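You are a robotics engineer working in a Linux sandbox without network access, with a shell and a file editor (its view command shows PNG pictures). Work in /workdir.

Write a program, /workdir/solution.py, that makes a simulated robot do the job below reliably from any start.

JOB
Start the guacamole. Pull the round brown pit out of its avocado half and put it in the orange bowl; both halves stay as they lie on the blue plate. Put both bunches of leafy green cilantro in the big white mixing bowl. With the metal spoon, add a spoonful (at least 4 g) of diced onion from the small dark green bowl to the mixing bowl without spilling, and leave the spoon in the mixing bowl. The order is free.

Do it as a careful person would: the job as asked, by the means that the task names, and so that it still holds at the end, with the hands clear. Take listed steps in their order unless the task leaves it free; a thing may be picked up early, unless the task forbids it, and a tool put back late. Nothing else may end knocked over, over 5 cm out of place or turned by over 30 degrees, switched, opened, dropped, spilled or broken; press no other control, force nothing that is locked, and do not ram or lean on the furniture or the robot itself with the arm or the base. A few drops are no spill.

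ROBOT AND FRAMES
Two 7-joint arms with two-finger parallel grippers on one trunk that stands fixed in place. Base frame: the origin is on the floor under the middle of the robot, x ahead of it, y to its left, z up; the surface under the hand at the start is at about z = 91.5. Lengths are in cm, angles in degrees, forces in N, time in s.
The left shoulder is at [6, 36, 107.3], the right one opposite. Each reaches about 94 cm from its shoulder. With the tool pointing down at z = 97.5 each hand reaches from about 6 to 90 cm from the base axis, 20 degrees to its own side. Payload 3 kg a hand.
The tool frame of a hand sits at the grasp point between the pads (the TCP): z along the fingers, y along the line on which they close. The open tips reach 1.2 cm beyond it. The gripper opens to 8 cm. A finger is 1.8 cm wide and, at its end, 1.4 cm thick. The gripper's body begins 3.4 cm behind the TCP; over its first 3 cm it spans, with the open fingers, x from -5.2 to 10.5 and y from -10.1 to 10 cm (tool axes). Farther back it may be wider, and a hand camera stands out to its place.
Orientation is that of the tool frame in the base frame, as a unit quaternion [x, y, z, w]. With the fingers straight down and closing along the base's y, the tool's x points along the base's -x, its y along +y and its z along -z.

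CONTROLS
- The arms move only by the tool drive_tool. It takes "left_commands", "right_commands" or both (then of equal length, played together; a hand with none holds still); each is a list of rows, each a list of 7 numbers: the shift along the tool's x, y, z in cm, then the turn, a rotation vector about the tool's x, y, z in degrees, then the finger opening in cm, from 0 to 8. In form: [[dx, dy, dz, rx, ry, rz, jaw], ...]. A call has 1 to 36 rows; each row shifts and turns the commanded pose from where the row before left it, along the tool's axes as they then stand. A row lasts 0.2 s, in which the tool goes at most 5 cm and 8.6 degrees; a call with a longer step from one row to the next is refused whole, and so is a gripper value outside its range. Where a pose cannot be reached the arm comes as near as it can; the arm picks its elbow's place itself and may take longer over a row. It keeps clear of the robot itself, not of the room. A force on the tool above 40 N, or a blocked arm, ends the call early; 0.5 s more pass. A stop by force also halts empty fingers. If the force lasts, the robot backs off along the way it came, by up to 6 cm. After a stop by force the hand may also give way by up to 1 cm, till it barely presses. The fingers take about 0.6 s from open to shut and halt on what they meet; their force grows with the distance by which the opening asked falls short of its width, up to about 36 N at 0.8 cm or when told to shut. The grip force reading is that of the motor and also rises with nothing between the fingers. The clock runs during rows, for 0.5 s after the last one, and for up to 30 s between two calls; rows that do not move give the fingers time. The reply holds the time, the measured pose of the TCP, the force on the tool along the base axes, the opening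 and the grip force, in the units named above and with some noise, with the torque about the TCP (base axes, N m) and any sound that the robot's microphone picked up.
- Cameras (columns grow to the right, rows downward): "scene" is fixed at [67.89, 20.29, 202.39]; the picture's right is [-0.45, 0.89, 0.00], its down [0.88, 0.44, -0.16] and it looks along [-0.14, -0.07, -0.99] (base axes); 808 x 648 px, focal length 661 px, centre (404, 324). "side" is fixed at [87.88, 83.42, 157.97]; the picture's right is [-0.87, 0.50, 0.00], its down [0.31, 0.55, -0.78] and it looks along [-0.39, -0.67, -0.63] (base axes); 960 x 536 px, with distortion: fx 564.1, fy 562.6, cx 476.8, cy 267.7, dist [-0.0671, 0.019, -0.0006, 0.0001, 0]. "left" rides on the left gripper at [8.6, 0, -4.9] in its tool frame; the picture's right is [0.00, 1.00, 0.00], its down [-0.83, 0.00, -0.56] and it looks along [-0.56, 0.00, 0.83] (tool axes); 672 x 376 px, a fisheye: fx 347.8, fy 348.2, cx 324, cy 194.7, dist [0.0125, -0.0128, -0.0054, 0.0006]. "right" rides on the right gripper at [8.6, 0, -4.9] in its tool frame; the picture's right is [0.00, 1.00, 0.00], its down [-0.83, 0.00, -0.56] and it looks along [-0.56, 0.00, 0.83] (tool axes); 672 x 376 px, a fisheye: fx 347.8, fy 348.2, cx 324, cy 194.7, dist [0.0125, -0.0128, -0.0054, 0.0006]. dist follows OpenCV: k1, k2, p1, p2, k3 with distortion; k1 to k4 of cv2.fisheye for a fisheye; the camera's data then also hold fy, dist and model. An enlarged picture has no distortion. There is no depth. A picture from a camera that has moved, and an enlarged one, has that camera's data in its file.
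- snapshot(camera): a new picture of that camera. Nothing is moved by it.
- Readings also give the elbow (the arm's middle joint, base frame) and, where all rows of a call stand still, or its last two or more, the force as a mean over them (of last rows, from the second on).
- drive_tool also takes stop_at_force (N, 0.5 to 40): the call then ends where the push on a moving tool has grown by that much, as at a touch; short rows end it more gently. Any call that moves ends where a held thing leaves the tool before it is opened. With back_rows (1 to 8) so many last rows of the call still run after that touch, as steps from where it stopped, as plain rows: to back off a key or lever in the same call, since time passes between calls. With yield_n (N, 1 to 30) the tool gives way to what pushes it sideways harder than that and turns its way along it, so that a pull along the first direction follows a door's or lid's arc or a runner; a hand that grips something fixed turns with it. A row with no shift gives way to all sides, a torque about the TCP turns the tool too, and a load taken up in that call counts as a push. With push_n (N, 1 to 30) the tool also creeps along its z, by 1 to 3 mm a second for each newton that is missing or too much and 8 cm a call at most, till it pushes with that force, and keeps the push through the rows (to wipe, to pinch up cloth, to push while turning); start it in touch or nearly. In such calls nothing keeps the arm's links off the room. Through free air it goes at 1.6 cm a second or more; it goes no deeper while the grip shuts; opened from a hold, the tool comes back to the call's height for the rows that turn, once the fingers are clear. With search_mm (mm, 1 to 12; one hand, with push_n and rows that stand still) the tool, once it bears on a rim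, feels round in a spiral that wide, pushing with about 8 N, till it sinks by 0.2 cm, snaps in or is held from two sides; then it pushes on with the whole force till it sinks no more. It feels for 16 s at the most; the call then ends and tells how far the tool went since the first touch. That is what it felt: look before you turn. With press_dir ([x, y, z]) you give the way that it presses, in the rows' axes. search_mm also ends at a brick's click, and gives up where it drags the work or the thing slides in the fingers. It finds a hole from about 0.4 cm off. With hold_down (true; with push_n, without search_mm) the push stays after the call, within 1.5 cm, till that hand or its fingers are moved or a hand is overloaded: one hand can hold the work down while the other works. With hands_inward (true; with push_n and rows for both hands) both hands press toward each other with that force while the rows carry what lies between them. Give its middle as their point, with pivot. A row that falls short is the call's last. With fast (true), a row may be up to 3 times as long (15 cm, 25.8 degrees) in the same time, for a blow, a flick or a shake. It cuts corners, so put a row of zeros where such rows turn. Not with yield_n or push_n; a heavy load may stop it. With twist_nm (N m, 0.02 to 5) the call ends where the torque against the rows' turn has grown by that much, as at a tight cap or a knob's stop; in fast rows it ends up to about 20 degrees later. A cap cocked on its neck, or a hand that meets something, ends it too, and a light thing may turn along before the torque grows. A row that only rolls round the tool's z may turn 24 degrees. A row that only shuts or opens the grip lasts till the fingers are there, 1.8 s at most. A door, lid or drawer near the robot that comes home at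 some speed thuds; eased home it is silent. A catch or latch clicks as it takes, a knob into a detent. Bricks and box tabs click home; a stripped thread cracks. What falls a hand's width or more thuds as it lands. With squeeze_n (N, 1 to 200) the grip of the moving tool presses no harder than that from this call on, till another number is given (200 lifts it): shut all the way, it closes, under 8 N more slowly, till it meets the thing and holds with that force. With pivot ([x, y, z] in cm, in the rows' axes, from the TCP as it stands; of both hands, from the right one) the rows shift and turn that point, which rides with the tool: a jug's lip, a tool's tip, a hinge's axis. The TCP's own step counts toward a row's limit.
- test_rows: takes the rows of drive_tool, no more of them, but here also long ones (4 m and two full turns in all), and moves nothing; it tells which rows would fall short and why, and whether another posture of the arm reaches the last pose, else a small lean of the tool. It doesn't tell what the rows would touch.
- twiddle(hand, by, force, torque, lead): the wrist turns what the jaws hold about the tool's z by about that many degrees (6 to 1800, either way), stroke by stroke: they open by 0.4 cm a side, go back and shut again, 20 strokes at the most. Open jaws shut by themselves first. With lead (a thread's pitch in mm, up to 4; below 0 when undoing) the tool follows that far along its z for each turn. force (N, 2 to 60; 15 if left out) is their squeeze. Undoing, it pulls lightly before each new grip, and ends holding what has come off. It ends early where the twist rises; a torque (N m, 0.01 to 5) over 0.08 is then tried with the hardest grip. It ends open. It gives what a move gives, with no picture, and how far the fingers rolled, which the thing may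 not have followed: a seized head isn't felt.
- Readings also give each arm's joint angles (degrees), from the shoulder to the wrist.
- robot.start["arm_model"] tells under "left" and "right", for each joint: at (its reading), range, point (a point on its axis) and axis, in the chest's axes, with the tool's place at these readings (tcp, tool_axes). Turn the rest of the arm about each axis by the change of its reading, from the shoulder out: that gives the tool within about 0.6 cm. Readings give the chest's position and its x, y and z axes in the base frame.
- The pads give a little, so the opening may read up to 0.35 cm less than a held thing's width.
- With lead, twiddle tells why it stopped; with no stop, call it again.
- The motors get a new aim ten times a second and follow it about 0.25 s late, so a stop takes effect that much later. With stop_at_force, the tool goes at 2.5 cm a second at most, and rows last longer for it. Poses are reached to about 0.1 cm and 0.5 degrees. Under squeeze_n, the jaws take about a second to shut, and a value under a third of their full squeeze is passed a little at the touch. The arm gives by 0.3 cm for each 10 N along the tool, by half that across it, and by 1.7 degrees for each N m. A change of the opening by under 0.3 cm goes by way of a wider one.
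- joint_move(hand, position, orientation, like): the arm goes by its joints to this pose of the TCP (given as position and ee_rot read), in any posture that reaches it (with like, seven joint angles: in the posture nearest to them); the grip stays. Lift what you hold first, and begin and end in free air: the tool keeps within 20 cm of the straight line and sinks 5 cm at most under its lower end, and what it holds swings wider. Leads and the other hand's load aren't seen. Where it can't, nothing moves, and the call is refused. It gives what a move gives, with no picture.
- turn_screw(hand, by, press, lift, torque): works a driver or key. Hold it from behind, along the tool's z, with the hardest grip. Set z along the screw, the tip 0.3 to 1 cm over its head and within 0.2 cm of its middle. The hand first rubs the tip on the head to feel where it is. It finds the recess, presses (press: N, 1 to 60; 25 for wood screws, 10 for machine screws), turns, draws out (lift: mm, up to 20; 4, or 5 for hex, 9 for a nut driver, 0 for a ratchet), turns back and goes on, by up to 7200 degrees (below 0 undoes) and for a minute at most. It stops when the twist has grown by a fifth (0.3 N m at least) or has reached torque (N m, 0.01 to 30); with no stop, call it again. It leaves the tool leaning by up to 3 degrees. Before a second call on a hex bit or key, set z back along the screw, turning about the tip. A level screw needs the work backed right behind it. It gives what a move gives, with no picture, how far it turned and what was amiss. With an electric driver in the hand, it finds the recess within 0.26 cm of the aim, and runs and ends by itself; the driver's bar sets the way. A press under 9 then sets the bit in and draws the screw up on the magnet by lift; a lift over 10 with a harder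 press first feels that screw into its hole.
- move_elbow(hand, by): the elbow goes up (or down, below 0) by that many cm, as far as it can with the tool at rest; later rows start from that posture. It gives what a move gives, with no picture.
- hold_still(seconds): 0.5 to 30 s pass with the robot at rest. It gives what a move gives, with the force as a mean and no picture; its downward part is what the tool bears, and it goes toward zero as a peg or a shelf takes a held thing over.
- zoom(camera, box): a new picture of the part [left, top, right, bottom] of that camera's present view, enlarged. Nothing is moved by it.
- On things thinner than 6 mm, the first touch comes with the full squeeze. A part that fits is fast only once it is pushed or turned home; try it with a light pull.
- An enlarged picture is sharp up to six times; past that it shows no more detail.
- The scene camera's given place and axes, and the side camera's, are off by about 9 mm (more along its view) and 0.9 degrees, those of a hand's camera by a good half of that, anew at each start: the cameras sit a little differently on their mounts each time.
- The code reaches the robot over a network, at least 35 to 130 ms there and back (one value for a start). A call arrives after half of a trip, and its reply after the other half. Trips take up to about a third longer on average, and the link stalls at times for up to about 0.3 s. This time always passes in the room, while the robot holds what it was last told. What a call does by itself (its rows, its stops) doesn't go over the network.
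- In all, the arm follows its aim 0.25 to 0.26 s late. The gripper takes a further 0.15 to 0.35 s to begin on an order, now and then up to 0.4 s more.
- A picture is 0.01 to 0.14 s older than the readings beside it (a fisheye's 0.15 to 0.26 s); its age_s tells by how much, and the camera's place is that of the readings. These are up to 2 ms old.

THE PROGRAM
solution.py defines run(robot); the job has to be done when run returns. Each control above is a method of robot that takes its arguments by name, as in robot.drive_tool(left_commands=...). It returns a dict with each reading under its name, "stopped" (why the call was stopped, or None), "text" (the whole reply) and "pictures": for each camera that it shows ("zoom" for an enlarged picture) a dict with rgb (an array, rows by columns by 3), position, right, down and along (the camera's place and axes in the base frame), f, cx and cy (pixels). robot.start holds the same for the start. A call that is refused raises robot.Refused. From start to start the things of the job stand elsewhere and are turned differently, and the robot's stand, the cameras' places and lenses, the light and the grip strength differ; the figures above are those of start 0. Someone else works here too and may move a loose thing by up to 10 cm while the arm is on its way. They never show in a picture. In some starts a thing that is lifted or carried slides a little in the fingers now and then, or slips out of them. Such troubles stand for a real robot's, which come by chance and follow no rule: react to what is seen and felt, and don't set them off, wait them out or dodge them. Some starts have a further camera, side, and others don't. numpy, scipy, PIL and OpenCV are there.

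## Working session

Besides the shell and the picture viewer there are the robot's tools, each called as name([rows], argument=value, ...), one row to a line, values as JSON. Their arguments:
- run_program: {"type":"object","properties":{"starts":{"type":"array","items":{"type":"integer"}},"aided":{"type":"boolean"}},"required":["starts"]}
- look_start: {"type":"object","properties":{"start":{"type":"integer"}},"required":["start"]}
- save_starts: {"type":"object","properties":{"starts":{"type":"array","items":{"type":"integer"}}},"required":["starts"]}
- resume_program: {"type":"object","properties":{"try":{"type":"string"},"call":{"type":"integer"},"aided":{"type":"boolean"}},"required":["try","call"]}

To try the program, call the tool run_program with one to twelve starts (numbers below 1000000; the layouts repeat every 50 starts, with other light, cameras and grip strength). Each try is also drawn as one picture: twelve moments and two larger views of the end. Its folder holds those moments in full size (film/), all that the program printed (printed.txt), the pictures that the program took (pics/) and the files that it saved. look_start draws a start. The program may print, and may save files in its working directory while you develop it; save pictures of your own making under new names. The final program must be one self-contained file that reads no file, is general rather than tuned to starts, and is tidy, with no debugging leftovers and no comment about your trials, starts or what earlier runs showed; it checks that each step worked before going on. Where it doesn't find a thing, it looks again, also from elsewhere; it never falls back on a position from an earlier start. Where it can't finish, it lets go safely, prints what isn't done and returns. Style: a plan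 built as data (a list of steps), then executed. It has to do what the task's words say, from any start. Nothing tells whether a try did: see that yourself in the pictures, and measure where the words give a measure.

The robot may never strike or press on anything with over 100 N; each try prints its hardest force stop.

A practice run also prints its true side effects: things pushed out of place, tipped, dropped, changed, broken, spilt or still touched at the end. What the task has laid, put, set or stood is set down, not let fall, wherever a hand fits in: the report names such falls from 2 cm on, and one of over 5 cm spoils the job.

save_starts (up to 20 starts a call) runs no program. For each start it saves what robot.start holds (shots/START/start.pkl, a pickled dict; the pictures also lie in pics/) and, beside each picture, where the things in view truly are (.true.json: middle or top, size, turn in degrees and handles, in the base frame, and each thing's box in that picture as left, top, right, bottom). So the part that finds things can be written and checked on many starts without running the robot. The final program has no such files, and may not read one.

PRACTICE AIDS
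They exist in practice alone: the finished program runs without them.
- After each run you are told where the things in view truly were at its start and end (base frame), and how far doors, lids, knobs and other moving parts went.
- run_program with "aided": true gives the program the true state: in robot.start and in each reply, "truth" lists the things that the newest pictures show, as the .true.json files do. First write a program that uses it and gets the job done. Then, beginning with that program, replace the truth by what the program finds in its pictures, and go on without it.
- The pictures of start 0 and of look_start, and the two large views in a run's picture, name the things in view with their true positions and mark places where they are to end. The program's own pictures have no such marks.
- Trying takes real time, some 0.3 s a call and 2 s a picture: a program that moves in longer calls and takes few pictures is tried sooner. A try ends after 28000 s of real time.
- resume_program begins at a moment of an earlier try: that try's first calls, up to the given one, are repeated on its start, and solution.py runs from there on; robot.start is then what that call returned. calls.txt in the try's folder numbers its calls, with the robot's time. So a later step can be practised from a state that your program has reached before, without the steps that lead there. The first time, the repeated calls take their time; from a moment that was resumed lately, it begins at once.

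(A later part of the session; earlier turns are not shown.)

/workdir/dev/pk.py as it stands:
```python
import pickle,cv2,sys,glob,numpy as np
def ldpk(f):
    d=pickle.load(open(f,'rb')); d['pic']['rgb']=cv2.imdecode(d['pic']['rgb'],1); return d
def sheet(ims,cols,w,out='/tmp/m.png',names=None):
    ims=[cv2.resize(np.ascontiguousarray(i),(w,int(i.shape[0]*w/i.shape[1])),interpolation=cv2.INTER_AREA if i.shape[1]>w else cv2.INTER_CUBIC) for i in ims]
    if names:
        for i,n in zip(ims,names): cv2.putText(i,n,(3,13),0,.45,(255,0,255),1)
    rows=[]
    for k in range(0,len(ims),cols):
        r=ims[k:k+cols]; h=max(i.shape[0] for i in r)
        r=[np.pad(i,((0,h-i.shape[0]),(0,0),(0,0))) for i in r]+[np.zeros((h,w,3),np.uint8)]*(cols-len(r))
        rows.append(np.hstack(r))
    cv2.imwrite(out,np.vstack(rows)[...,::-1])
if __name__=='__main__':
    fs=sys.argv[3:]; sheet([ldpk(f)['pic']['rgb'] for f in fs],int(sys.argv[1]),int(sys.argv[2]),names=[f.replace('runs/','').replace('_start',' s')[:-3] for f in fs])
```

```bash
cd /workdir; cat runs/022_start13/printed.txt; cut -c1-190 runs/022_start13/log.txt | sed -n '1,75p'
```

```text
Trouble with the pit in the orange bowl: the pit isn't between the fingers.
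Trouble with the pit in the orange bowl: the pit isn't between the fingers.
Trouble with a spoonful of onion and the spoon in the mixing bowl: the onion bowl can't be pinned down.
Trouble with a spoonful of onion and the spoon in the mixing bowl: row 10 steps farther than a row can; nothing moved.
Trouble with a spoonful of onion and the spoon in the mixing bowl: the onion bowl can't be pinned down.
Trouble with a spoonful of onion and the spoon in the mixing bowl: the right hand stopped in row 7 (right hand): the held thing left the tool; the commanded pose is now the measured one.
Trouble with the first bunch of cilantro in the mixing bowl: the cilantro can't be pinned down.
Trouble with the first bunch of cilantro in the mixing bowl: the cilantro can't be pinned down.
Trouble with the first bunch of cilantro in the mixing bowl: the fingers don't get down beside the cilantro.
Trouble with the first bunch of cilantro in the mixing bowl: the cilantro can't be pinned down.
Trouble with the second bunch of cilantro in the mixing bowl: the cilantro can't be pinned down.
Trouble with the second bunch of cilantro in the mixing bowl: the cilantro can't be pinned down.
Trouble with the second bunch of cilantro in the mixing bowl: the cilantro can't be pinned down.
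Trouble with the second bunch of cilantro in the mixing bowl: the cilantro can't be pinned down.
Not done: a spoonful of onion and the spoon in the mixing bowl; the first bunch of cilantro in the mixing bowl; the second bunch of cilantro in the mixing bowl.
#1 4.4 travel<park<wide_views<survey<find_things [ 35.    48.05 126.29] w 7.99 F [-0.1, 0.1, -0.3] [ 26 -51 -27 127 -21 100   4]  
#2 6.4 travel<park<wide_views<survey<find_things [ 35.04 -47.87 126.31] w 7.98 F [-0.2, 0.6, -0.2] [  4 -45 -16 128 -11  95  -9]  
#3 v01 find_things-survey
#4 v02 take_pit-survey
#5 10.5 travel<aim<use<take_pit [ 40.2  -37.86 111.6 ] w 7.98 F [0.4, -0.6, 0.3] [  9 -40 -10 148  -7  72  -4]  
#6 11.5 settle<use<take_pit [ 40.34 -37.65 111.33] w 7.98 F [-0.1, 0.8, 0.4] [  9 -40 -10 148  -7  70  -4]  
#7 v03 take_pit-use
#8 14.0 travel<aim<use<take_pit [ 38.84 -25.73 111.28] w 7.98 F [0.1, 0.1, 0.2] [ 17 -39   0 148   0  70  10]  
#9 14.9 settle<use<take_pit [ 38.73 -25.92 111.49] w 7.98 F [0.0, 0.6, 0.7] [ 17 -39   0 148   0  71  10]  
#10 v04 take_pit-use
#11 18.8 travel<aim<use<take_pit [ 47.49 -31.34 108.27] w 7.98 F [0.6, 0.3, -0.1] [ 26 -21 -11 138 -22  69 -63]  
#12 19.8 settle<use<take_pit [ 47.71 -31.2  108.1 ] w 7.98 F [-0.4, -0.6, -0.1] [ 26 -20 -11 138 -22  69 -63]  
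#13 v05 take_pit-use
#14 20.6 move<rise<travel<aim<use<take_pit [ 47.7  -31.12 109.44] w 7.98 F [0.9, 0.7, 0.3] [ 26 -21 -11 136 -21  71 -64]  
#15 24.4 travel<aim<use<take_pit [ 43.37 -29.82 110.66] w 7.98 F [0.3, 0.0, 0.3] [  35  -50  -21  163  -49   44 -120]  
#16 25.4 settle<use<take_pit [ 43.31 -29.74 110.54] w 7.98 F [-0.9, -0.1, -1.0] [  34  -50  -21  163  -50   44 -120]  
#17 v06 take_pit-use
    NOTE mount [ 0.56  0.02  0.13 -0.01 -0.   -0.  ]  [([107, 42, 42, 56, 73, 80], 328, 0.032)]
#18 33.8 travel<approach<take_pit [ 73.78 -26.66 109.75] w 4.21 F [-0.4, 0.7, 0.8] [ 27  26 -25  82  13  75  87]  
#19 36.0 travel<approach<take_pit [ 75.97 -26.56 104.34] w 4.21 F [0.0, 0.3, 0.5] [ 28  32 -26  80  15  70 104]  
#20 v07 take_pit
    NOTE pit Found(centre=array([ 75.81, -26.11,  95.3 ]), yaw=0.0) err [ 0.01 -0.11] yaw 135.0 [np.float64(0.9657840989684798)]
#21 37.3 move<take_pit [ 75.94 -26.08  99.04] w 4.21 F [-0.3, 0.0, 0.0] [ 28  34 -25  85  16  64 104]  
#22 38.3 settle<take_pit [ 75.83 -26.09  98.89] w 4.21 F [0.5, -0.4, 0.6] [ 28  35 -25  84  16  64 104]  
#23 41.3 move<lower<take_pit [ 75.75 -26.15  96.32] w 4.21 F [0.1, 1.3, 1.0] [ 28  36 -25  86  16  62 103] stopped in row 12 (right hand): the force on the tool changed by as much as was ask
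#24 v08 take_pit
    NOTE pit Found(centre=array([ 74.86, -29.8 ,  93.5 ]), yaw=0.0) err [-0.94 -3.8 ] yaw 135.0 [np.float64(0.8603426355476909)]
#25 42.6 open<free_hand [ 75.64 -26.2   96.33] w 5.7 F [0.1, -0.2, 0.4] [ 28  36 -25  86  16  61 103]  
#26 44.5 move<rise<free_hand [ 75.67 -26.13 109.58] w 5.7 F [0.5, -1.2, 0.2] [ 27  31 -26  74  13  78 105]  
#27 52.3 travel<aim<look_down_on<pit_is_in_bowl [ 61.63  -7.48 109.44] w 5.7 F [-1.0, -0.8, -0.4] [  23    6    9  113  -34   52 -100]  
#28 54.9 travel<aim<look_down_on<pit_is_in_bowl [ 59.23  -4.1  109.43] w 5.7 F [0.2, 0.1, 0.4] [  21    0   10  128  -18   20 -155]  
#29 v09 pit_is_in_bowl-look_down_on
    NOTE orange bowl Found(centre=array([62.9 , -2.22, 91.5 ]), yaw=0.0) err [-0.1  -0.12] yaw -26.0 [np.float32(0.8663242)]
#30 62.3 travel<park<wide_views<survey<take_pit [ 35.03 -47.71 126.14] w 5.7 F [0.4, 0.3, 0.3] [-16 -43  -4 129  -3  94 -19]  
#31 v10 take_pit-survey
#32 67.5 travel<approach<take_pit [ 75.95 -26.24 104.27] w 4.22 F [0.3, -0.2, -0.4] [ -8  32  22  80 -12  71 119]  
#33 v11 take_pit
    NOTE pit Found(centre=array([ 75.77, -26.12,  95.3 ]), yaw=0.0) err [-0.03 -0.12] yaw 135.0 [np.float64(0.9660271660576897)]
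#34 68.9 move<take_pit [ 75.85 -25.84  98.89] w 4.22 F [1.4, -0.6, 0.5] [ -6  34  18  84 -11  64 119]  
#35 69.8 settle<take_pit [ 75.75 -26.13  98.93] w 4.22 F [0.5, 0.1, 0.3] [ -6  33  18  86 -11  63 118]  
#36 73.0 move<lower<take_pit [ 75.77 -26.27  96.32] w 4.2 F [0.4, -0.4, 0.9] [ -6  34  17  87 -11  60 118] stopped in row 13 (right hand): the force on the tool changed by as much as was ask
#37 v12 take_pit
    NOTE pit Found(centre=array([ 74.86, -29.62,  93.5 ]), yaw=0.0) err [-0.94 -3.62] yaw 135.0 [np.float64(0.862382306878769)]
#38 74.1 open<free_hand [ 75.7  -26.4   96.33] w 5.73 F [-0.9, -0.1, 2.1] [ -6  34  17  87 -11  60 118]  
#39 76.1 move<rise<free_hand [ 75.75 -26.44 109.55] w 5.7 F [-0.3, -1.0, 0.1] [ -5  30  17  74  -8  77 116]  
#40 83.8 travel<aim<look_down_on<pit_is_in_bowl [ 61.85  -7.68 109.45] w 5.7 F [0.7, -0.3, -0.4] [-24  12  60 111 -44  57 -95]  
#41 86.4 travel<aim<look_down_on<pit_is_in_bowl [ 59.1   -4.18 109.47] w 5.7 F [-0.5, 0.2, 0.5] [ -31   -2   62  128  -14   20 -157]  
#42 v13 pit_is_in_bowl-look_down_on
    NOTE orange bowl Found(centre=array([62.94, -2.2 , 91.5 ]), yaw=0.0) err [-0.06 -0.1 ] yaw -26.0 [np.float32(0.86016613)]
#43 93.8 travel<park<wide_views<survey<take_pit [ 34.91 -47.93 126.36] w 5.7 F [-1.0, 0.0, -0.2] [-71 -52  28 127  21 100 -49]  
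#44 v14 take_pit-survey
#45 99.1 travel<approach<take_pit [ 75.77 -26.64 104.15] w 4.21 F [0.3, 0.1, -0.3] [-125  -65   94   76   65   92   84]  
#46 v15 take_pit
    NOTE pit Found(centre=array([ 75.73, -26.18,  95.3 ]), yaw=0.0) err [ 0.03 -0.08] yaw 134.0 [np.float64(0.9647961760137895)]
#47 100.4 move<take_pit [ 75.61 -26.11  98.78] w 4.21 F [-0.4, -0.2, 0.0] [-123  -69   96   81   68   88   82]  
#48 101.4 settle<take_pit [ 75.72 -26.15  98.87] w 4.21 F [0.5, -0.2, -0.4] [-123  -69   96   81   68   88   82]  
#49 104.5 move<lower<take_pit [ 75.83 -26.33  96.32] w 4.21 F [-0.7, 0.4, 1.1] [-123  -70   98   82   69   86   82] stopped in row 13 (right hand): the force on the tool changed by as much a
#50 v16 take_pit
    NOTE pit Found(centre=array([ 75.62, -26.77,  95.3 ]), yaw=0.0) err [-0.18 -0.67] yaw 134.0 [np.float64(0.8643551350081381)]
#51 105.4 move<take_pit [ 75.85 -26.23  96.28] w 4.22 F [-0.9, -0.8, 2.7] [-123  -70   98   82   69   85   82]  
#52 107.2 grip<take_pit [ 75.88 -26.22  96.27] w 3.16 F [-1.2, -0.4, 3.9] [-123  -70   98   82   69   86   82]  
#53 108.0 grip<take_pit [ 75.88 -26.22  96.27] w 3.16 F [-1.1, -0.7, 3.9] [-123  -70   98   82   69   86   82]  
#54 v17 take_pit
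#55 110.0 move<take_pit [ 75.79 -26.21  97.96] w 3.16 F [0.0, 0.1, 0.1] [-123  -69   97   81   68   87   82]  
#56 v18 take_pit
    NOTE flesh (np.int64(512), np.int64(2548))  []
#57 111.7 move<rise<travel<approach<put_pit [ 75.68 -26.12 104.23] w 3.16 F [-0.3, 0.2, -0.4] [-124  -65   94   77   65   92   84]  
#58 115.5 travel<approach<put_pit [ 62.99  -2.6  104.4 ] w 3.16 F [0.3, 0.6, 0.8] [-93 -64  90  90  64  90  79]  
#59 v19 put_pit
    NOTE orange bowl Found(centre=array([63.03, -2.33, 91.5 ]), yaw=0.0) err [ 0.03 -0.23] yaw -26.0 [np.float32(0.70196426)]
#60 117.6 move<put_pit [62.86 -2.43 97.79] w 3.16 F [-0.1, 0.1, -0.4] [-92 -67  94  94  67  84  78]  
#61 120.3 move<lower<put_pit [62.92 -2.44 95.1 ] w 3.16 F [0.4, 0.1, -0.1] [-92 -68  96  95  69  82  77] stopped in row 11 (right hand): the force on the tool changed by as much as was asked
#62 121.8 open<put_pit [62.92 -2.44 95.1 ] w 4.44 F [0.5, -0.2, 0.3] [-92 -68  96  95  69  82  77]  
#63 123.4 move<rise<put_pit [ 62.83  -2.37 104.44] w 4.44 F [0.4, 0.4, -0.7] [-92 -63  91  90  62  89  80]  
#64 124.5 move<rise<travel<aim<look_down_on<pit_is_in_bowl [ 62.95  -2.27 109.22] w 4.44 F [0.6, -0.8, -0.6] [-94 -60  89  85  60  94  82]  
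```

```bash
cd /workdir; cat runs/022_start4/printed.txt; grep -n -E "take_bunch|NOTE (cil|still)" runs/022_start4/log.txt | cut -c1-220 | sed -n '10,60p'
```

```text
Trouble with a spoonful of onion and the spoon in the mixing bowl: row 10 steps farther than a row can; nothing moved.
Trouble with a spoonful of onion and the spoon in the mixing bowl: row 10 steps farther than a row can; nothing moved.
Trouble with a spoonful of onion and the spoon in the mixing bowl: row 10 steps farther than a row can; nothing moved.
Trouble with a spoonful of onion and the spoon in the mixing bowl: row 10 steps farther than a row can; nothing moved.
Trouble with the first bunch of cilantro in the mixing bowl: the fingers don't get down beside the cilantro.
Trouble with the first bunch of cilantro in the mixing bowl: the fingers don't get down beside the cilantro.
Trouble with the first bunch of cilantro in the mixing bowl: the fingers don't get down beside the cilantro.
Trouble with the first bunch of cilantro in the mixing bowl: the fingers don't get down beside the cilantro.
Trouble with the second bunch of cilantro in the mixing bowl: the cilantro can't be pinned down.
Not done: a spoonful of onion and the spoon in the mixing bowl; the first bunch of cilantro in the mixing bowl.
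162:#131 295.5 settle<use<take_bunch [ 58.99   6.85 108.16] w 8.01 F [0.2, 0.5, 0.3] [ 29  28  18  80 -25  80 -67]  
163:#132 v38 take_bunch-use
164:#133 296.4 move<rise<travel<aim<use<take_bunch [ 59.     6.85 109.43] w 8.01 F [-0.2, -0.6, -0.3] [ 30  28  18  78 -25  82 -68]  
165:#134 300.1 travel<aim<use<take_bunch [ 54.54   5.82 110.63] w 8.01 F [-0.6, -0.7, -0.7] [  18    3   24  121  -30   28 -135]  
166:#135 301.1 settle<use<take_bunch [ 54.54   5.83 110.62] w 8.01 F [-0.5, 0.5, 0.4] [  18    3   24  121  -30   28 -135]  
167:#136 v39 take_bunch-use
169:#137 305.3 travel<approach<take_bunch [ 70.43 -27.35 111.42] w 8.01 F [1.2, 0.5, -0.4] [   1    4    7  116   -8   34 -165]  
170:#138 v40 take_bunch
171:    NOTE cilantro Found(centre=array([ 69.04, -30.89,  97.5 ]), yaw=13.5) err [-0.76  0.61] yaw 180.0 [np.float32(0.52191794)]
172:#139 307.3 travel<approach<take_bunch [ 69.1  -30.79 111.41] w 8.01 F [0.0, 0.1, -0.7] [  -3    1    7  120    8   32 -195]  
173:#140 v41 take_bunch
174:    NOTE cilantro Found(centre=array([ 68.92, -29.14,  97.5 ]), yaw=0.0) err [-0.88  2.36] yaw 180.0 [np.float32(0.79808474)]
175:#141 309.4 travel<approach<take_bunch [ 68.9  -29.1  111.44] w 8.01 F [0.2, -0.5, 0.9] [  -1    1    8  120   -6   32 -169]  
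176:#142 v42 take_bunch
177:    NOTE cilantro Found(centre=array([ 68.79, -30.94,  97.5 ]), yaw=13.5) err [-1.01  0.56] yaw 180.0 [np.float32(0.5148166)]
178:#143 311.4 travel<approach<take_bunch [ 68.82 -30.85 111.45] w 8.01 F [-0.4, 0.6, 0.0] [  -3    1    7  120    8   32 -195]  
179:#144 v43 take_bunch
180:    NOTE cilantro Found(centre=array([ 68.79, -31.05,  97.5 ]), yaw=13.5) err [-1.01  0.45] yaw 180.0 [np.float32(0.5172042)]
181:#145 313.1 move<take_bunch [ 68.82 -31.08 103.94] w 8.01 F [0.7, 0.1, -0.1] [  -3    6    7  125    9   22 -197]  
182:#146 314.1 settle<take_bunch [ 68.79 -31.08 103.99] w 8.01 F [-0.4, 0.0, -0.7] [  -3    6    7  125    9   22 -197]  
183:#147 v44 take_bunch
184:    NOTE still (np.float64(7.060531705617905), np.float64(6.627163052558899), np.float32(0.884225))  [(np.float64(7.060531705617905), np.float64(6.627163052558899), np.float32(0.884225))]
185:#148 316.5 move<lower<take_bunch [ 68.81 -31.03 101.91] w 8.01 F [-0.5, 0.2, 0.2] [  -3    8    7  126   10   19 -198] stopped in row 9 (right hand): the force on the tool changed by as much as was asked; the command
186:#149 317.9 move<lower<take_bunch [ 68.73 -31.07 101.76] w 8.01 F [0.2, -0.8, 1.3] [  -3    8    8  126    9   19 -197] stopped in row 4 (right hand): the force on the tool changed by as much as was asked; the command
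201:#159 334.7 travel<park<wide_views<survey<take_bunch [ 35.02 -47.86 126.36] w 8.01 F [0.0, -0.3, 0.0] [ -6 -43 -10 128  -7  95 -14]  
202:#160 v49 take_bunch-survey
203:#161 343.9 travel<approach<take_bunch [ 70.46 -27.31 111.43] w 8.01 F [0.4, 0.4, 0.6] [  22    5  -14  114   -4   36 -167]  
204:#162 v50 take_bunch
205:    NOTE cilantro Found(centre=array([ 68.84, -30.88,  97.5 ]), yaw=13.5) err [-0.96  0.62] yaw 180.0 [np.float32(0.52072346)]
206:#163 346.0 travel<approach<take_bunch [ 68.86 -30.8  111.41] w 8.01 F [0.0, 0.1, 0.2] [  18    2  -14  118    8   36 -194]  
207:#164 v51 take_bunch
208:    NOTE cilantro Found(centre=array([ 68.8 , -31.04,  97.5 ]), yaw=13.5) err [-1.    0.46] yaw 180.0 [np.float32(0.51775616)]
209:#165 347.7 move<take_bunch [ 68.82 -30.94 103.96] w 8.01 F [-0.3, -0.2, 0.4] [  17    7  -12  124   12   25 -198]  
210:#166 348.6 settle<take_bunch [ 68.81 -31.07 103.95] w 8.01 F [-0.6, -0.8, 0.4] [  17    7  -12  124   12   25 -198]  
211:#167 v52 take_bunch
212:    NOTE still (np.float64(6.946869757026434), np.float64(6.723221868276596), np.float32(0.8903112))  [(np.float64(6.946869757026434), np.float64(6.723221868276596), np.float32(0.8903112))]
213:#168 351.0 move<lower<take_bunch [ 68.85 -31.06 101.91] w 8.01 F [0.3, 0.4, 0.0] [  16    9  -12  124   14   23 -200] stopped in row 9 (right hand): the force on the tool changed by as much as was asked; the commande
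214:#169 352.4 move<lower<take_bunch [ 68.78 -31.09 101.78] w 8.01 F [-0.6, -0.1, 1.5] [  16    9  -12  125   13   22 -199] stopped in row 4 (right hand): the force on the tool changed by as much as was asked; the comman
221:#174 366.3 travel<park<wide_views<survey<take_bunch [ 35.08 -48.06 126.36] w 8.01 F [0.2, -0.3, 0.1] [-28 -42   3 128   2  94 -26]  
222:#175 v54 take_bunch-survey
223:#176 375.4 travel<approach<take_bunch [ 70.36 -27.36 111.5 ] w 8.01 F [0.7, -0.6, -0.5] [   1    5    7  114   -7   37 -166]  
224:#177 v55 take_bunch
225:    NOTE cilantro Found(centre=array([ 68.9 , -30.86,  97.5 ]), yaw=13.5) err [-0.9   0.64] yaw 180.0 [np.float32(0.5029043)]
226:#178 377.4 travel<approach<take_bunch [ 68.94 -30.82 111.46] w 8.01 F [-0.6, 0.4, 0.2] [  -2    2    7  118    7   35 -194]  
227:#179 v56 take_bunch
228:    NOTE cilantro Found(centre=array([ 68.78, -31.05,  97.5 ]), yaw=13.5) err [-1.02  0.45] yaw 180.0 [np.float32(0.5172901)]
229:#180 379.1 move<take_bunch [ 68.72 -30.97 104.02] w 8.01 F [-0.8, -0.8, 0.2] [  -2    6    7  124    8   25 -196]  
230:#181 380.1 settle<take_bunch [ 68.83 -31.08 103.93] w 8.01 F [-0.1, -0.1, -0.9] [  -2    7    7  124    7   26 -195]  
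231:#182 v57 take_bunch
232:    NOTE still (np.float64(7.001581703312695), np.float64(6.759373754262924), np.float32(0.88407403))  [(np.float64(7.001581703312695), np.float64(6.759373754262924), np.float32(0.88407403))]
233:#183 382.4 move<lower<take_bunch [ 68.88 -31.13 101.91] w 8.01 F [-0.2, 0.1, 0.7] [  -2    9    7  124    8   23 -196] stopped in row 9 (right hand): the force on the tool changed by as much as was asked; the command
```

```bash
cd /workdir; cat dev/env.py; python3 dev/pk.py 2 672 runs/022_start4/v40_take_bunch.pk runs/022_start4/v41_take_bunch.pk runs/022_start4/v42_take_bunch.pk runs/022_start4/v44_take_bunch.pk; cut -c1-200 runs/022_start13/log.txt | sed -n '76,215p' | grep -v '^#[0-9]* v' | head -120
```

```text
import sys,glob,pickle,time,json
sys.path.insert(0,'/workdir/dev')
from pk import *
DEBUG=[]
for f in ['/workdir/src/a_base.py']+sorted(glob.glob('/workdir/src/b*.py')): exec(compile(open(f).read(),f,'exec'))
np.set_printoptions(precision=2,suppress=True,linewidth=200)
RUNS=sorted(glob.glob('/workdir/runs/02[01]_start*'))
def frame_of(d): return Rotation.from_quat(d['read'][d['cam']+'_ee_rot']).as_matrix()
def mounts(run):
    f=run+'/mounts.pkl'
    try: return pickle.load(open(f,'rb'))
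    except FileNotFoundError: pass
    M={}
    for side in('left','right'):
        fs=sorted(glob.glob(run+f'/v*_cal{side}?.pk'))
        if not fs: continue
        ds=[ldpk(x) for x in fs]; views=[(Picture(d['pic']),frame_of(d)) for d in ds]
        p=views[0][0]; spot=p.position+p.axes[:,2]*28
        t=time.time(); M[side]=camera_mount(views,spot); print(run[-12:],side,M[side]*[1,1,1,57.3,57.3,57.3] if M[side] is not None else None,DEBUG[-1],round(time.time()-t,1))
    pickle.dump(M,open(f,'wb')); return M
def pic(f):
    d=ldpk(f); P=Picture(d['pic'])
    if d['cam'] in('left','right'):
        m=d.get('mount')
        if m is None and 'mount' not in d: m=mounts(f.rsplit('/',1)[0]).get(d['cam'])
        if m is not None:
            F=frame_of(d); P.position+=F@m[:3]; P.axes=Rotation.from_rotvec(F@m[3:]).as_matrix()@P.axes
    return P,d
def files(tag,runs=None): return [f for r in (runs or RUNS) for f in sorted(glob.glob(f'{r}/v*_{tag}.pk'))]
def nm(f): return f.split('runs/')[1].replace('_start',' s')[:-3]
#65 132.3 travel<aim<look_down_on<pit_is_in_bowl [ 59.14  -3.62 109.49] w 4.44 F [0.4, 0.0, -0.2] [ -63  -19   94  122   -1   33 -139]  
#66 134.3 travel<aim<look_down_on<pit_is_in_bowl [ 58.79  -3.82 109.56] w 4.44 F [-0.8, 0.4, 0.6] [ -47   -5   78  128   -7   20 -162]  
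    NOTE orange bowl Found(centre=array([62.93, -2.18, 91.5 ]), yaw=0.0) err [-0.07 -0.08] yaw -26.0 [np.float32(0.8598525)]
#68 141.7 travel<park<wide_views<survey<take_spoon [ 34.7  -47.86 126.4 ] w 4.44 F [0.3, 0.5, 0.7] [-77 -54  30 127  24 102 -53]  
#70 152.5 travel<aim<look_down_on<take_spoon [ 43.21 -30.36 110.74] w 4.44 F [0.9, 0.9, 0.1] [  -6  -52   19  168   14   30 -176]  
    NOTE onion bowl Found(centre=array([ 46.89, -30.19,  91.5 ]), yaw=0.0) err [-0.11 -0.09] yaw 135.0 [np.float32(0.78319085)]
#72 157.4 travel<approach<hover_over_spoon<take_spoon [ 42.97 -14.51 105.24] w 3.06 F [0.0, 0.5, -0.4] [-58 -58  80 122  24  92 -72]  
    NOTE spoon Found(centre=array([ 41.46, -16.62,  91.5 ]), yaw=np.float64(253.31463837176562)) err [-0.14 -0.22] yaw -108.0 [np.float64(0.49864889457461764)]
    NOTE room [np.float64(3.701762839217693), np.float64(2.437823939004712), np.float64(-3.2619812960708603), np.float64(-4.761981296070861)]  []
#74 160.9 travel<lower_onto_spoon<take_spoon [ 42.29 -13.74  98.56] w 3.06 F [0.3, -0.6, -0.6] [-58 -60  87 126  30  86 -69]  
#75 161.9 settle<lower_onto_spoon<take_spoon [ 42.28 -13.74  98.57] w 3.06 F [1.3, -0.3, -0.5] [-58 -60  87 126  30  86 -70]  
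#76 165.4 move<lower<lower_onto_spoon<take_spoon [ 42.15 -13.54  93.04] w 3.06 F [-0.6, 0.0, -0.6] [-60 -61  94 128  34  81 -68]  
#77 166.6 grip<take_spoon [ 42.14 -13.54  93.05] w 0.87 F [-0.4, -0.1, 0.6] [-60 -61  94 128  34  81 -68]  
#78 167.3 grip<take_spoon [ 42.14 -13.54  93.05] w 0.87 F [-0.2, -0.3, 0.1] [-60 -61  94 128  34  81 -68]  
#80 172.5 move<rise<travel<approach<hold_spoon_over<measure_grip<add_onion [ 42.24 -13.72 105.53] w 0.88 F [0.6, 0.2, 0.1] [-56 -58  79 122  24  93 -71]  
#81 176.0 travel<approach<hold_spoon_over<measure_grip<add_onion [ 57.   -31.51 105.77] w 0.88 F [-0.1, 0.0, -0.1] [ -70  -44   78  136   14   44 -116]  
    NOTE mixing bowl Found(centre=array([ 60.58, -41.02,  91.5 ]), yaw=0.0) err [-0.62 -0.32] yaw 135.0 [np.float32(0.5636544)]
    NOTE grip [-0.03  0.84]  [(array([-0.03,  0.84, -0.08]), np.float64(0.6250125275173412))]
#83 179.9 travel<approach<hold_spoon_over<scoop<add_onion [ 42.1  -20.82 105.97] w 0.88 F [0.1, -0.6, 0.1] [ -35  -59   66  148   20   61 -108]  
    NOTE onion bowl None  []
#85 182.1 move<rise<sight<approach<hold_spoon_over<scoop<add_onion [ 42.31 -20.79 115.01] w 0.88 F [-0.5, -0.7, -0.8] [ -36  -60   57  139   15   71 -112]  
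    NOTE onion bowl None  []
#87 184.2 move<rise<sight<approach<hold_spoon_over<scoop<add_onion [ 42.39 -20.8  123.73] w 0.88 F [-0.1, 0.6, -0.1] [ -39  -58   51  128   10   80 -116]  
    NOTE onion bowl None  []
    NOTE onion bowl Found(centre=array([ 47.64, -30.73,  91.5 ]), yaw=0.0) err [ 0.64 -0.63] yaw 135.0 [np.float32(0.6054113)]
#90 187.7 travel<approach<hold_spoon_over<scoop<add_onion [ 43.12 -21.33 105.69] w 0.88 F [-1.1, -0.2, 0.0] [ -37  -58   67  147   20   59 -108]  
    NOTE onion bowl None  []
#92 189.8 move<rise<sight<approach<hold_spoon_over<scoop<add_onion [ 43.06 -21.2  114.68] w 0.88 F [0.4, 0.2, -0.3] [ -37  -59   58  139   14   70 -112]  
    NOTE onion bowl None  []
#94 191.9 move<rise<sight<approach<hold_spoon_over<scoop<add_onion [ 43.11 -21.22 123.76] w 0.88 F [1.0, 0.2, -0.8] [ -40  -57   51  127   10   80 -116]  
    NOTE onion bowl None  []
    NOTE onion bowl Found(centre=array([ 47.63, -30.75,  91.5 ]), yaw=0.0) err [ 0.63 -0.65] yaw 135.0 [np.float32(0.620813)]
#97 195.5 travel<approach<hold_spoon_over<scoop<add_onion [ 43.26 -21.46 105.75] w 0.88 F [-0.5, -0.1, -0.2] [ -38  -58   67  147   20   59 -108]  
    NOTE onion bowl None  []
#99 197.7 move<rise<sight<approach<hold_spoon_over<scoop<add_onion [ 43.14 -21.39 114.71] w 0.87 F [0.8, 0.1, -0.7] [ -37  -59   57  139   14   70 -112]  
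    NOTE onion bowl None  []
#101 199.8 move<rise<sight<approach<hold_spoon_over<scoop<add_onion [ 43.15 -21.26 123.81] w 0.87 F [-1.3, -0.7, 0.2] [ -40  -57   51  127   10   80 -116]  
    NOTE onion bowl None  []
    NOTE onion bowl Found(centre=array([ 47.63, -30.75,  91.5 ]), yaw=0.0) err [ 0.63 -0.65] yaw 135.0 [np.float32(0.6219888)]
#104 203.3 travel<approach<hold_spoon_over<scoop<add_onion [ 43.16 -21.48 105.78] w 0.87 F [0.3, -0.2, 0.0] [ -37  -58   67  148   20   59 -108]  
    NOTE onion bowl None  []
#106 205.4 move<rise<sight<approach<hold_spoon_over<scoop<add_onion [ 43.15 -21.5  114.83] w 0.87 F [-0.4, 0.2, 0.4] [ -37  -59   57  139   14   70 -112]  
    NOTE onion bowl None  []
#108 207.6 move<rise<sight<approach<hold_spoon_over<scoop<add_onion [ 43.14 -21.51 123.85] w 0.87 F [0.1, -0.7, 0.3] [ -40  -57   51  127   10   80 -116]  
    NOTE onion bowl None  []
    NOTE onion bowl Found(centre=array([ 47.67, -30.73,  91.5 ]), yaw=0.0) err [ 0.67 -0.63] yaw 135.0 [np.float32(0.59955657)]
#111 211.1 travel<approach<hold_spoon_over<scoop<add_onion [ 43.16 -21.42 105.74] w 0.87 F [0.0, 0.3, -0.5] [ -37  -58   67  147   20   59 -108]  
    NOTE onion bowl None  []
#113 213.2 move<rise<sight<approach<hold_spoon_over<scoop<add_onion [ 43.28 -21.42 114.91] w 0.87 F [-0.6, 0.2, -0.3] [ -38  -59   57  139   14   70 -113]  
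    NOTE onion bowl None  []
#115 215.3 move<rise<sight<approach<hold_spoon_over<scoop<add_onion [ 43.15 -21.43 123.77] w 0.87 F [-0.3, 0.8, -0.9] [ -39  -57   51  128   10   79 -116]  
    NOTE onion bowl None  []
    NOTE onion bowl Found(centre=array([ 47.66, -30.73,  91.5 ]), yaw=0.0) err [ 0.66 -0.63] yaw 135.0 [np.float32(0.60666394)]
#118 219.3 travel<approach<hold_spoon_over<measure_grip<add_onion [ 55.97 -31.65 105.84] w 0.84 F [0.6, 0.6, 0.6] [ -66  -41   75  138    9   44 -114]  
    NOTE mixing bowl Found(centre=array([ 60.76, -40.52,  91.5 ]), yaw=0.0) err [-0.44  0.18] yaw 135.0 [np.float32(0.60935724)]
    NOTE grip [-0.34 10.79]  [(array([-0.34, 10.79, -0.04]), np.float64(0.6116073413303414))]
#120 222.9 travel<approach<hold_spoon_over<scoop<add_onion [ 43.23 -21.8  105.77] w 0.84 F [0.5, 0.2, -0.8] [ -37  -61   71  149   12   56 -102]  
    NOTE onion bowl Found(centre=array([ 46.89, -30.17,  91.5 ]), yaw=0.0) err [-0.11 -0.07] yaw 135.0 [np.float32(0.5250779)]
#122 223.9 move<sweep<scoop<add_onion [ 42.47 -21.22 105.81] w 0.84 F [-0.1, 0.0, -0.2] [ -35  -61   70  149   12   58 -101]  
#123 227.6 sweep<scoop<add_onion [ 43.64 -23.23 107.57] w 0.84 F [0.3, -0.5, -0.4] [ -30  -32   39  141   34   74 -126]  
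#124 228.6 settle<scoop<add_onion [ 43.43 -23.11 107.59] w 0.84 F [0.8, 0.1, -0.5] [ -30  -32   38  142   34   74 -126]  
    NOTE onion bowl Found(centre=array([ 46.83, -29.95,  91.5 ]), yaw=0.0) err [-0.17  0.15] yaw 135.0 [np.float32(0.38643822)]
#126 235.6 sweep<scoop<add_onion [ 42.46 -21.38  97.11] w 0.83 F [-0.2, -0.4, -0.2] [-40 -59  85 153  14  47 -92]  
#127 238.7 scoop<add_onion [ 42.55 -21.39  97.03] w 0.83 F [0.8, 0.1, 0.2] [-40 -58  85 153  14  47 -92]  
#128 241.1 move<scoop<add_onion [ 42.32 -21.47 103.57] w 0.83 F [0.0, 0.4, 0.4] [-35 -61  74 151  10  54 -96]  
#129 245.6 travel<approach<hold_spoon_over<pour<add_onion [ 56.44 -31.85 103.47] w 0.83 F [-1.0, -0.1, -0.3] [ -70  -51   83  141    5   35 -104]  
    NOTE mixing bowl Found(centre=array([ 60.76, -40.39,  91.5 ]), yaw=0.0) err [-0.44  0.31] yaw 135.0 [np.float32(0.5693836)]
#131 251.7 sweep<pour<add_onion [ 57.8  -34.55 106.03] w 0.83 F [-0.1, -0.8, -1.5] [ -72    2   69  119   15   70 -126]  
#132 255.1 travel<approach<hold_spoon_over<measure_grip<add_onion [ 56.21 -31.31 105.89] w 0.83 F [0.0, 1.5, -0.9] [ -67  -50   79  139    8   39 -109]  
    NOTE mixing bowl Found(centre=array([ 60.84, -41.38,  91.5 ]), yaw=0.0) err [-0.36 -0.68] yaw 135.0 [np.float32(0.5061958)]
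    NOTE grip [-0.52  7.63]  [(array([-0.52,  7.63, -0.02]), np.float64(0.6093989720416889))]
#134 258.7 travel<approach<hold_spoon_over<scoop<add_onion [ 42.39 -20.97 105.78] w 0.83 F [0.1, 0.0, 0.1] [ -36  -62   71  148   13   58 -101]  
    NOTE onion bowl None  []
#136 260.9 move<rise<sight<approach<hold_spoon_over<scoop<add_onion [ 42.31 -20.76 114.99] w 0.83 F [-0.1, 0.3, 0.0] [ -35  -63   61  141    8   68 -107]  
    NOTE onion bowl Found(centre=array([ 46.88, -30.12,  91.5 ]), yaw=0.0) err [-0.12 -0.02] yaw 135.0 [np.float32(0.41948268)]
#138 263.4 travel<approach<hold_spoon_over<scoop<add_onion [ 42.28 -21.09 105.94] w 0.83 F [0.2, 0.0, -0.8] [ -35  -62   71  149   13   58 -101]  
    NOTE onion bowl None  []
#140 265.5 move<rise<sight<approach<hold_spoon_over<scoop<add_onion [ 42.29 -20.97 114.83] w 0.83 F [0.3, -0.2, -0.7] [ -35  -63   61  141    8   67 -107]  
    NOTE onion bowl None  []
#142 267.6 move<rise<sight<approach<hold_spoon_over<scoop<add_onion [ 42.42 -21.06 123.94] w 0.83 F [0.4, 0.2, -0.6] [ -38  -62   53  130    3   76 -112]  
    NOTE onion bowl Found(centre=array([ 46.9 , -30.27,  91.5 ]), yaw=0.0) err [-0.1  -0.17] yaw 135.0 [np.float32(0.5619573)]
#144 271.0 travel<approach<hold_spoon_over<scoop<add_onion [ 42.36 -21.22 105.95] w 0.83 F [-0.2, 0.5, 0.3] [ -35  -62   70  149   12   58 -101]  
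    NOTE onion bowl None  []
#146 273.1 move<rise<sight<approach<hold_spoon_over<scoop<add_onion [ 42.21 -21.2  114.96] w 0.83 F [0.1, 0.2, -1.1] [ -35  -63   60  141    8   67 -107]  
    NOTE onion bowl Found(centre=array([ 46.92, -30.15,  91.5 ]), yaw=0.0) err [-0.08 -0.05] yaw 135.0 [np.float32(0.3964491)]
#148 275.6 travel<approach<hold_spoon_over<scoop<add_onion [ 42.36 -21.09 105.88] w 0.83 F [0.0, 0.2, 0.3] [ -36  -62   71  148   13   58 -101]  
    NOTE onion bowl None  []
#150 277.7 move<rise<sight<approach<hold_spoon_over<scoop<add_onion [ 42.38 -21.12 114.89] w 0.83 F [0.2, 0.2, -0.6] [ -35  -63   60  141    8   67 -107]  
    NOTE onion bowl Found(centre=array([ 46.95, -30.22,  91.5 ]), yaw=0.0) err [-0.05 -0.12] yaw 135.0 [np.float32(0.40642184)]
#152 280.2 travel<approach<hold_spoon_over<scoop<add_onion [ 42.57 -21.11 105.68] w 0.83 F [0.8, 0.0, 0.8] [ -36  -61   71  148   12   58 -101]  
    NOTE onion bowl None  []
#154 282.3 move<rise<sight<approach<hold_spoon_over<scoop<add_onion [ 42.34 -21.23 114.78] w 0.83 F [-0.2, 0.4, -0.1] [ -35  -63   60  141    8   67 -107]  
    NOTE onion bowl None  []
#156 284.4 move<rise<sight<approach<hold_spoon_over<scoop<add_onion [ 42.44 -21.23 123.92] w 0.83 F [-0.6, -0.8, -0.1] [ -38  -62   53  131    4   76 -112]  
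    NOTE onion bowl Found(centre=array([ 46.83, -30.26,  91.5 ]), yaw=0.0) err [-0.17 -0.16] yaw 135.0 [np.float32(0.55575186)]
#158 288.3 travel<approach<hold_spoon_over<measure_grip<add_onion [ 56.34 -32.33 105.83] w 0.83 F [0.5, -0.9, 0.2] [ -67  -47   78  140    3   38 -106]  
```

View /tmp/m.png

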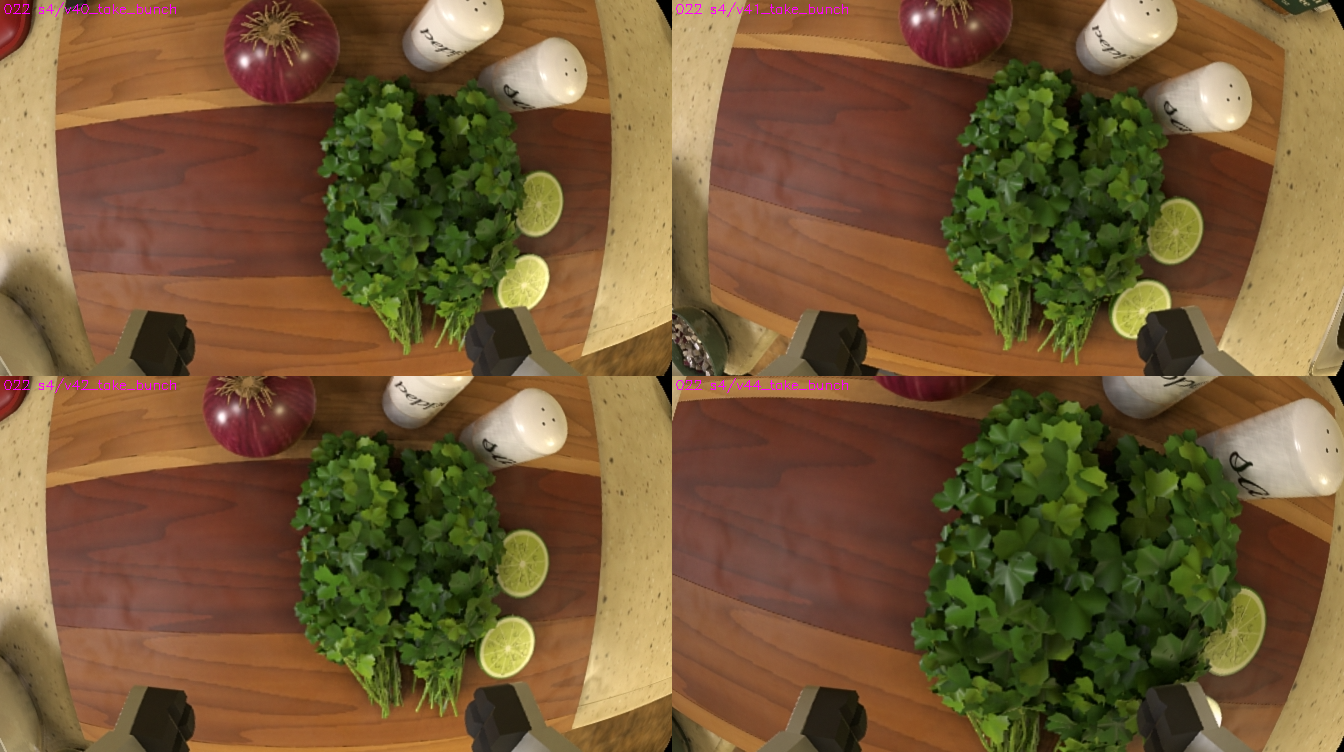

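```bash
cd /workdir; ls runs/022_start13/*scoop* | head -30; python3 dev/pk.py 3 520 runs/022_start6/v21* runs/022_start6/v22* runs/022_start1/*scoop.pk runs/022_start13/v2[4-6]*scoop* 2>&1 | tail -3
```

```text
runs/022_start13/v26_add_onion-scoop.pk
runs/022_start13/v27_add_onion-scoop.pk
runs/022_start13/v28_add_onion-scoop.pk
runs/022_start13/v29_add_onion-scoop.pk
runs/022_start13/v30_add_onion-scoop.pk
runs/022_start13/v31_add_onion-scoop.pk
runs/022_start13/v32_add_onion-scoop.pk
runs/022_start13/v33_add_onion-scoop.pk
runs/022_start13/v34_add_onion-scoop.pk
runs/022_start13/v35_add_onion-scoop.pk
runs/022_start13/v36_add_onion-scoop.pk
runs/022_start13/v37_add_onion-scoop.pk
runs/022_start13/v38_add_onion-scoop.pk
runs/022_start13/v39_add_onion-scoop.pk
runs/022_start13/v40_add_onion-scoop.pk
runs/022_start13/v41_add_onion-scoop.pk
runs/022_start13/v42_add_onion-scoop.pk
runs/022_start13/v43_add_onion-scoop.pk
runs/022_start13/v44_add_onion-scoop.pk
runs/022_start13/v45_add_onion-scoop.pk
runs/022_start13/v47_add_onion-scoop.pk
runs/022_start13/v48_add_onion-scoop.pk
runs/022_start13/v51_add_onion-scoop.pk
runs/022_start13/v52_add_onion-scoop.pk
runs/022_start13/v53_add_onion-scoop.pk
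runs/022_start13/v54_add_onion-scoop.pk
runs/022_start13/v55_add_onion-scoop.pk
runs/022_start13/v56_add_onion-scoop.pk
runs/022_start13/v57_add_onion-scoop.pk
runs/022_start13/v58_add_onion-scoop.pk
```

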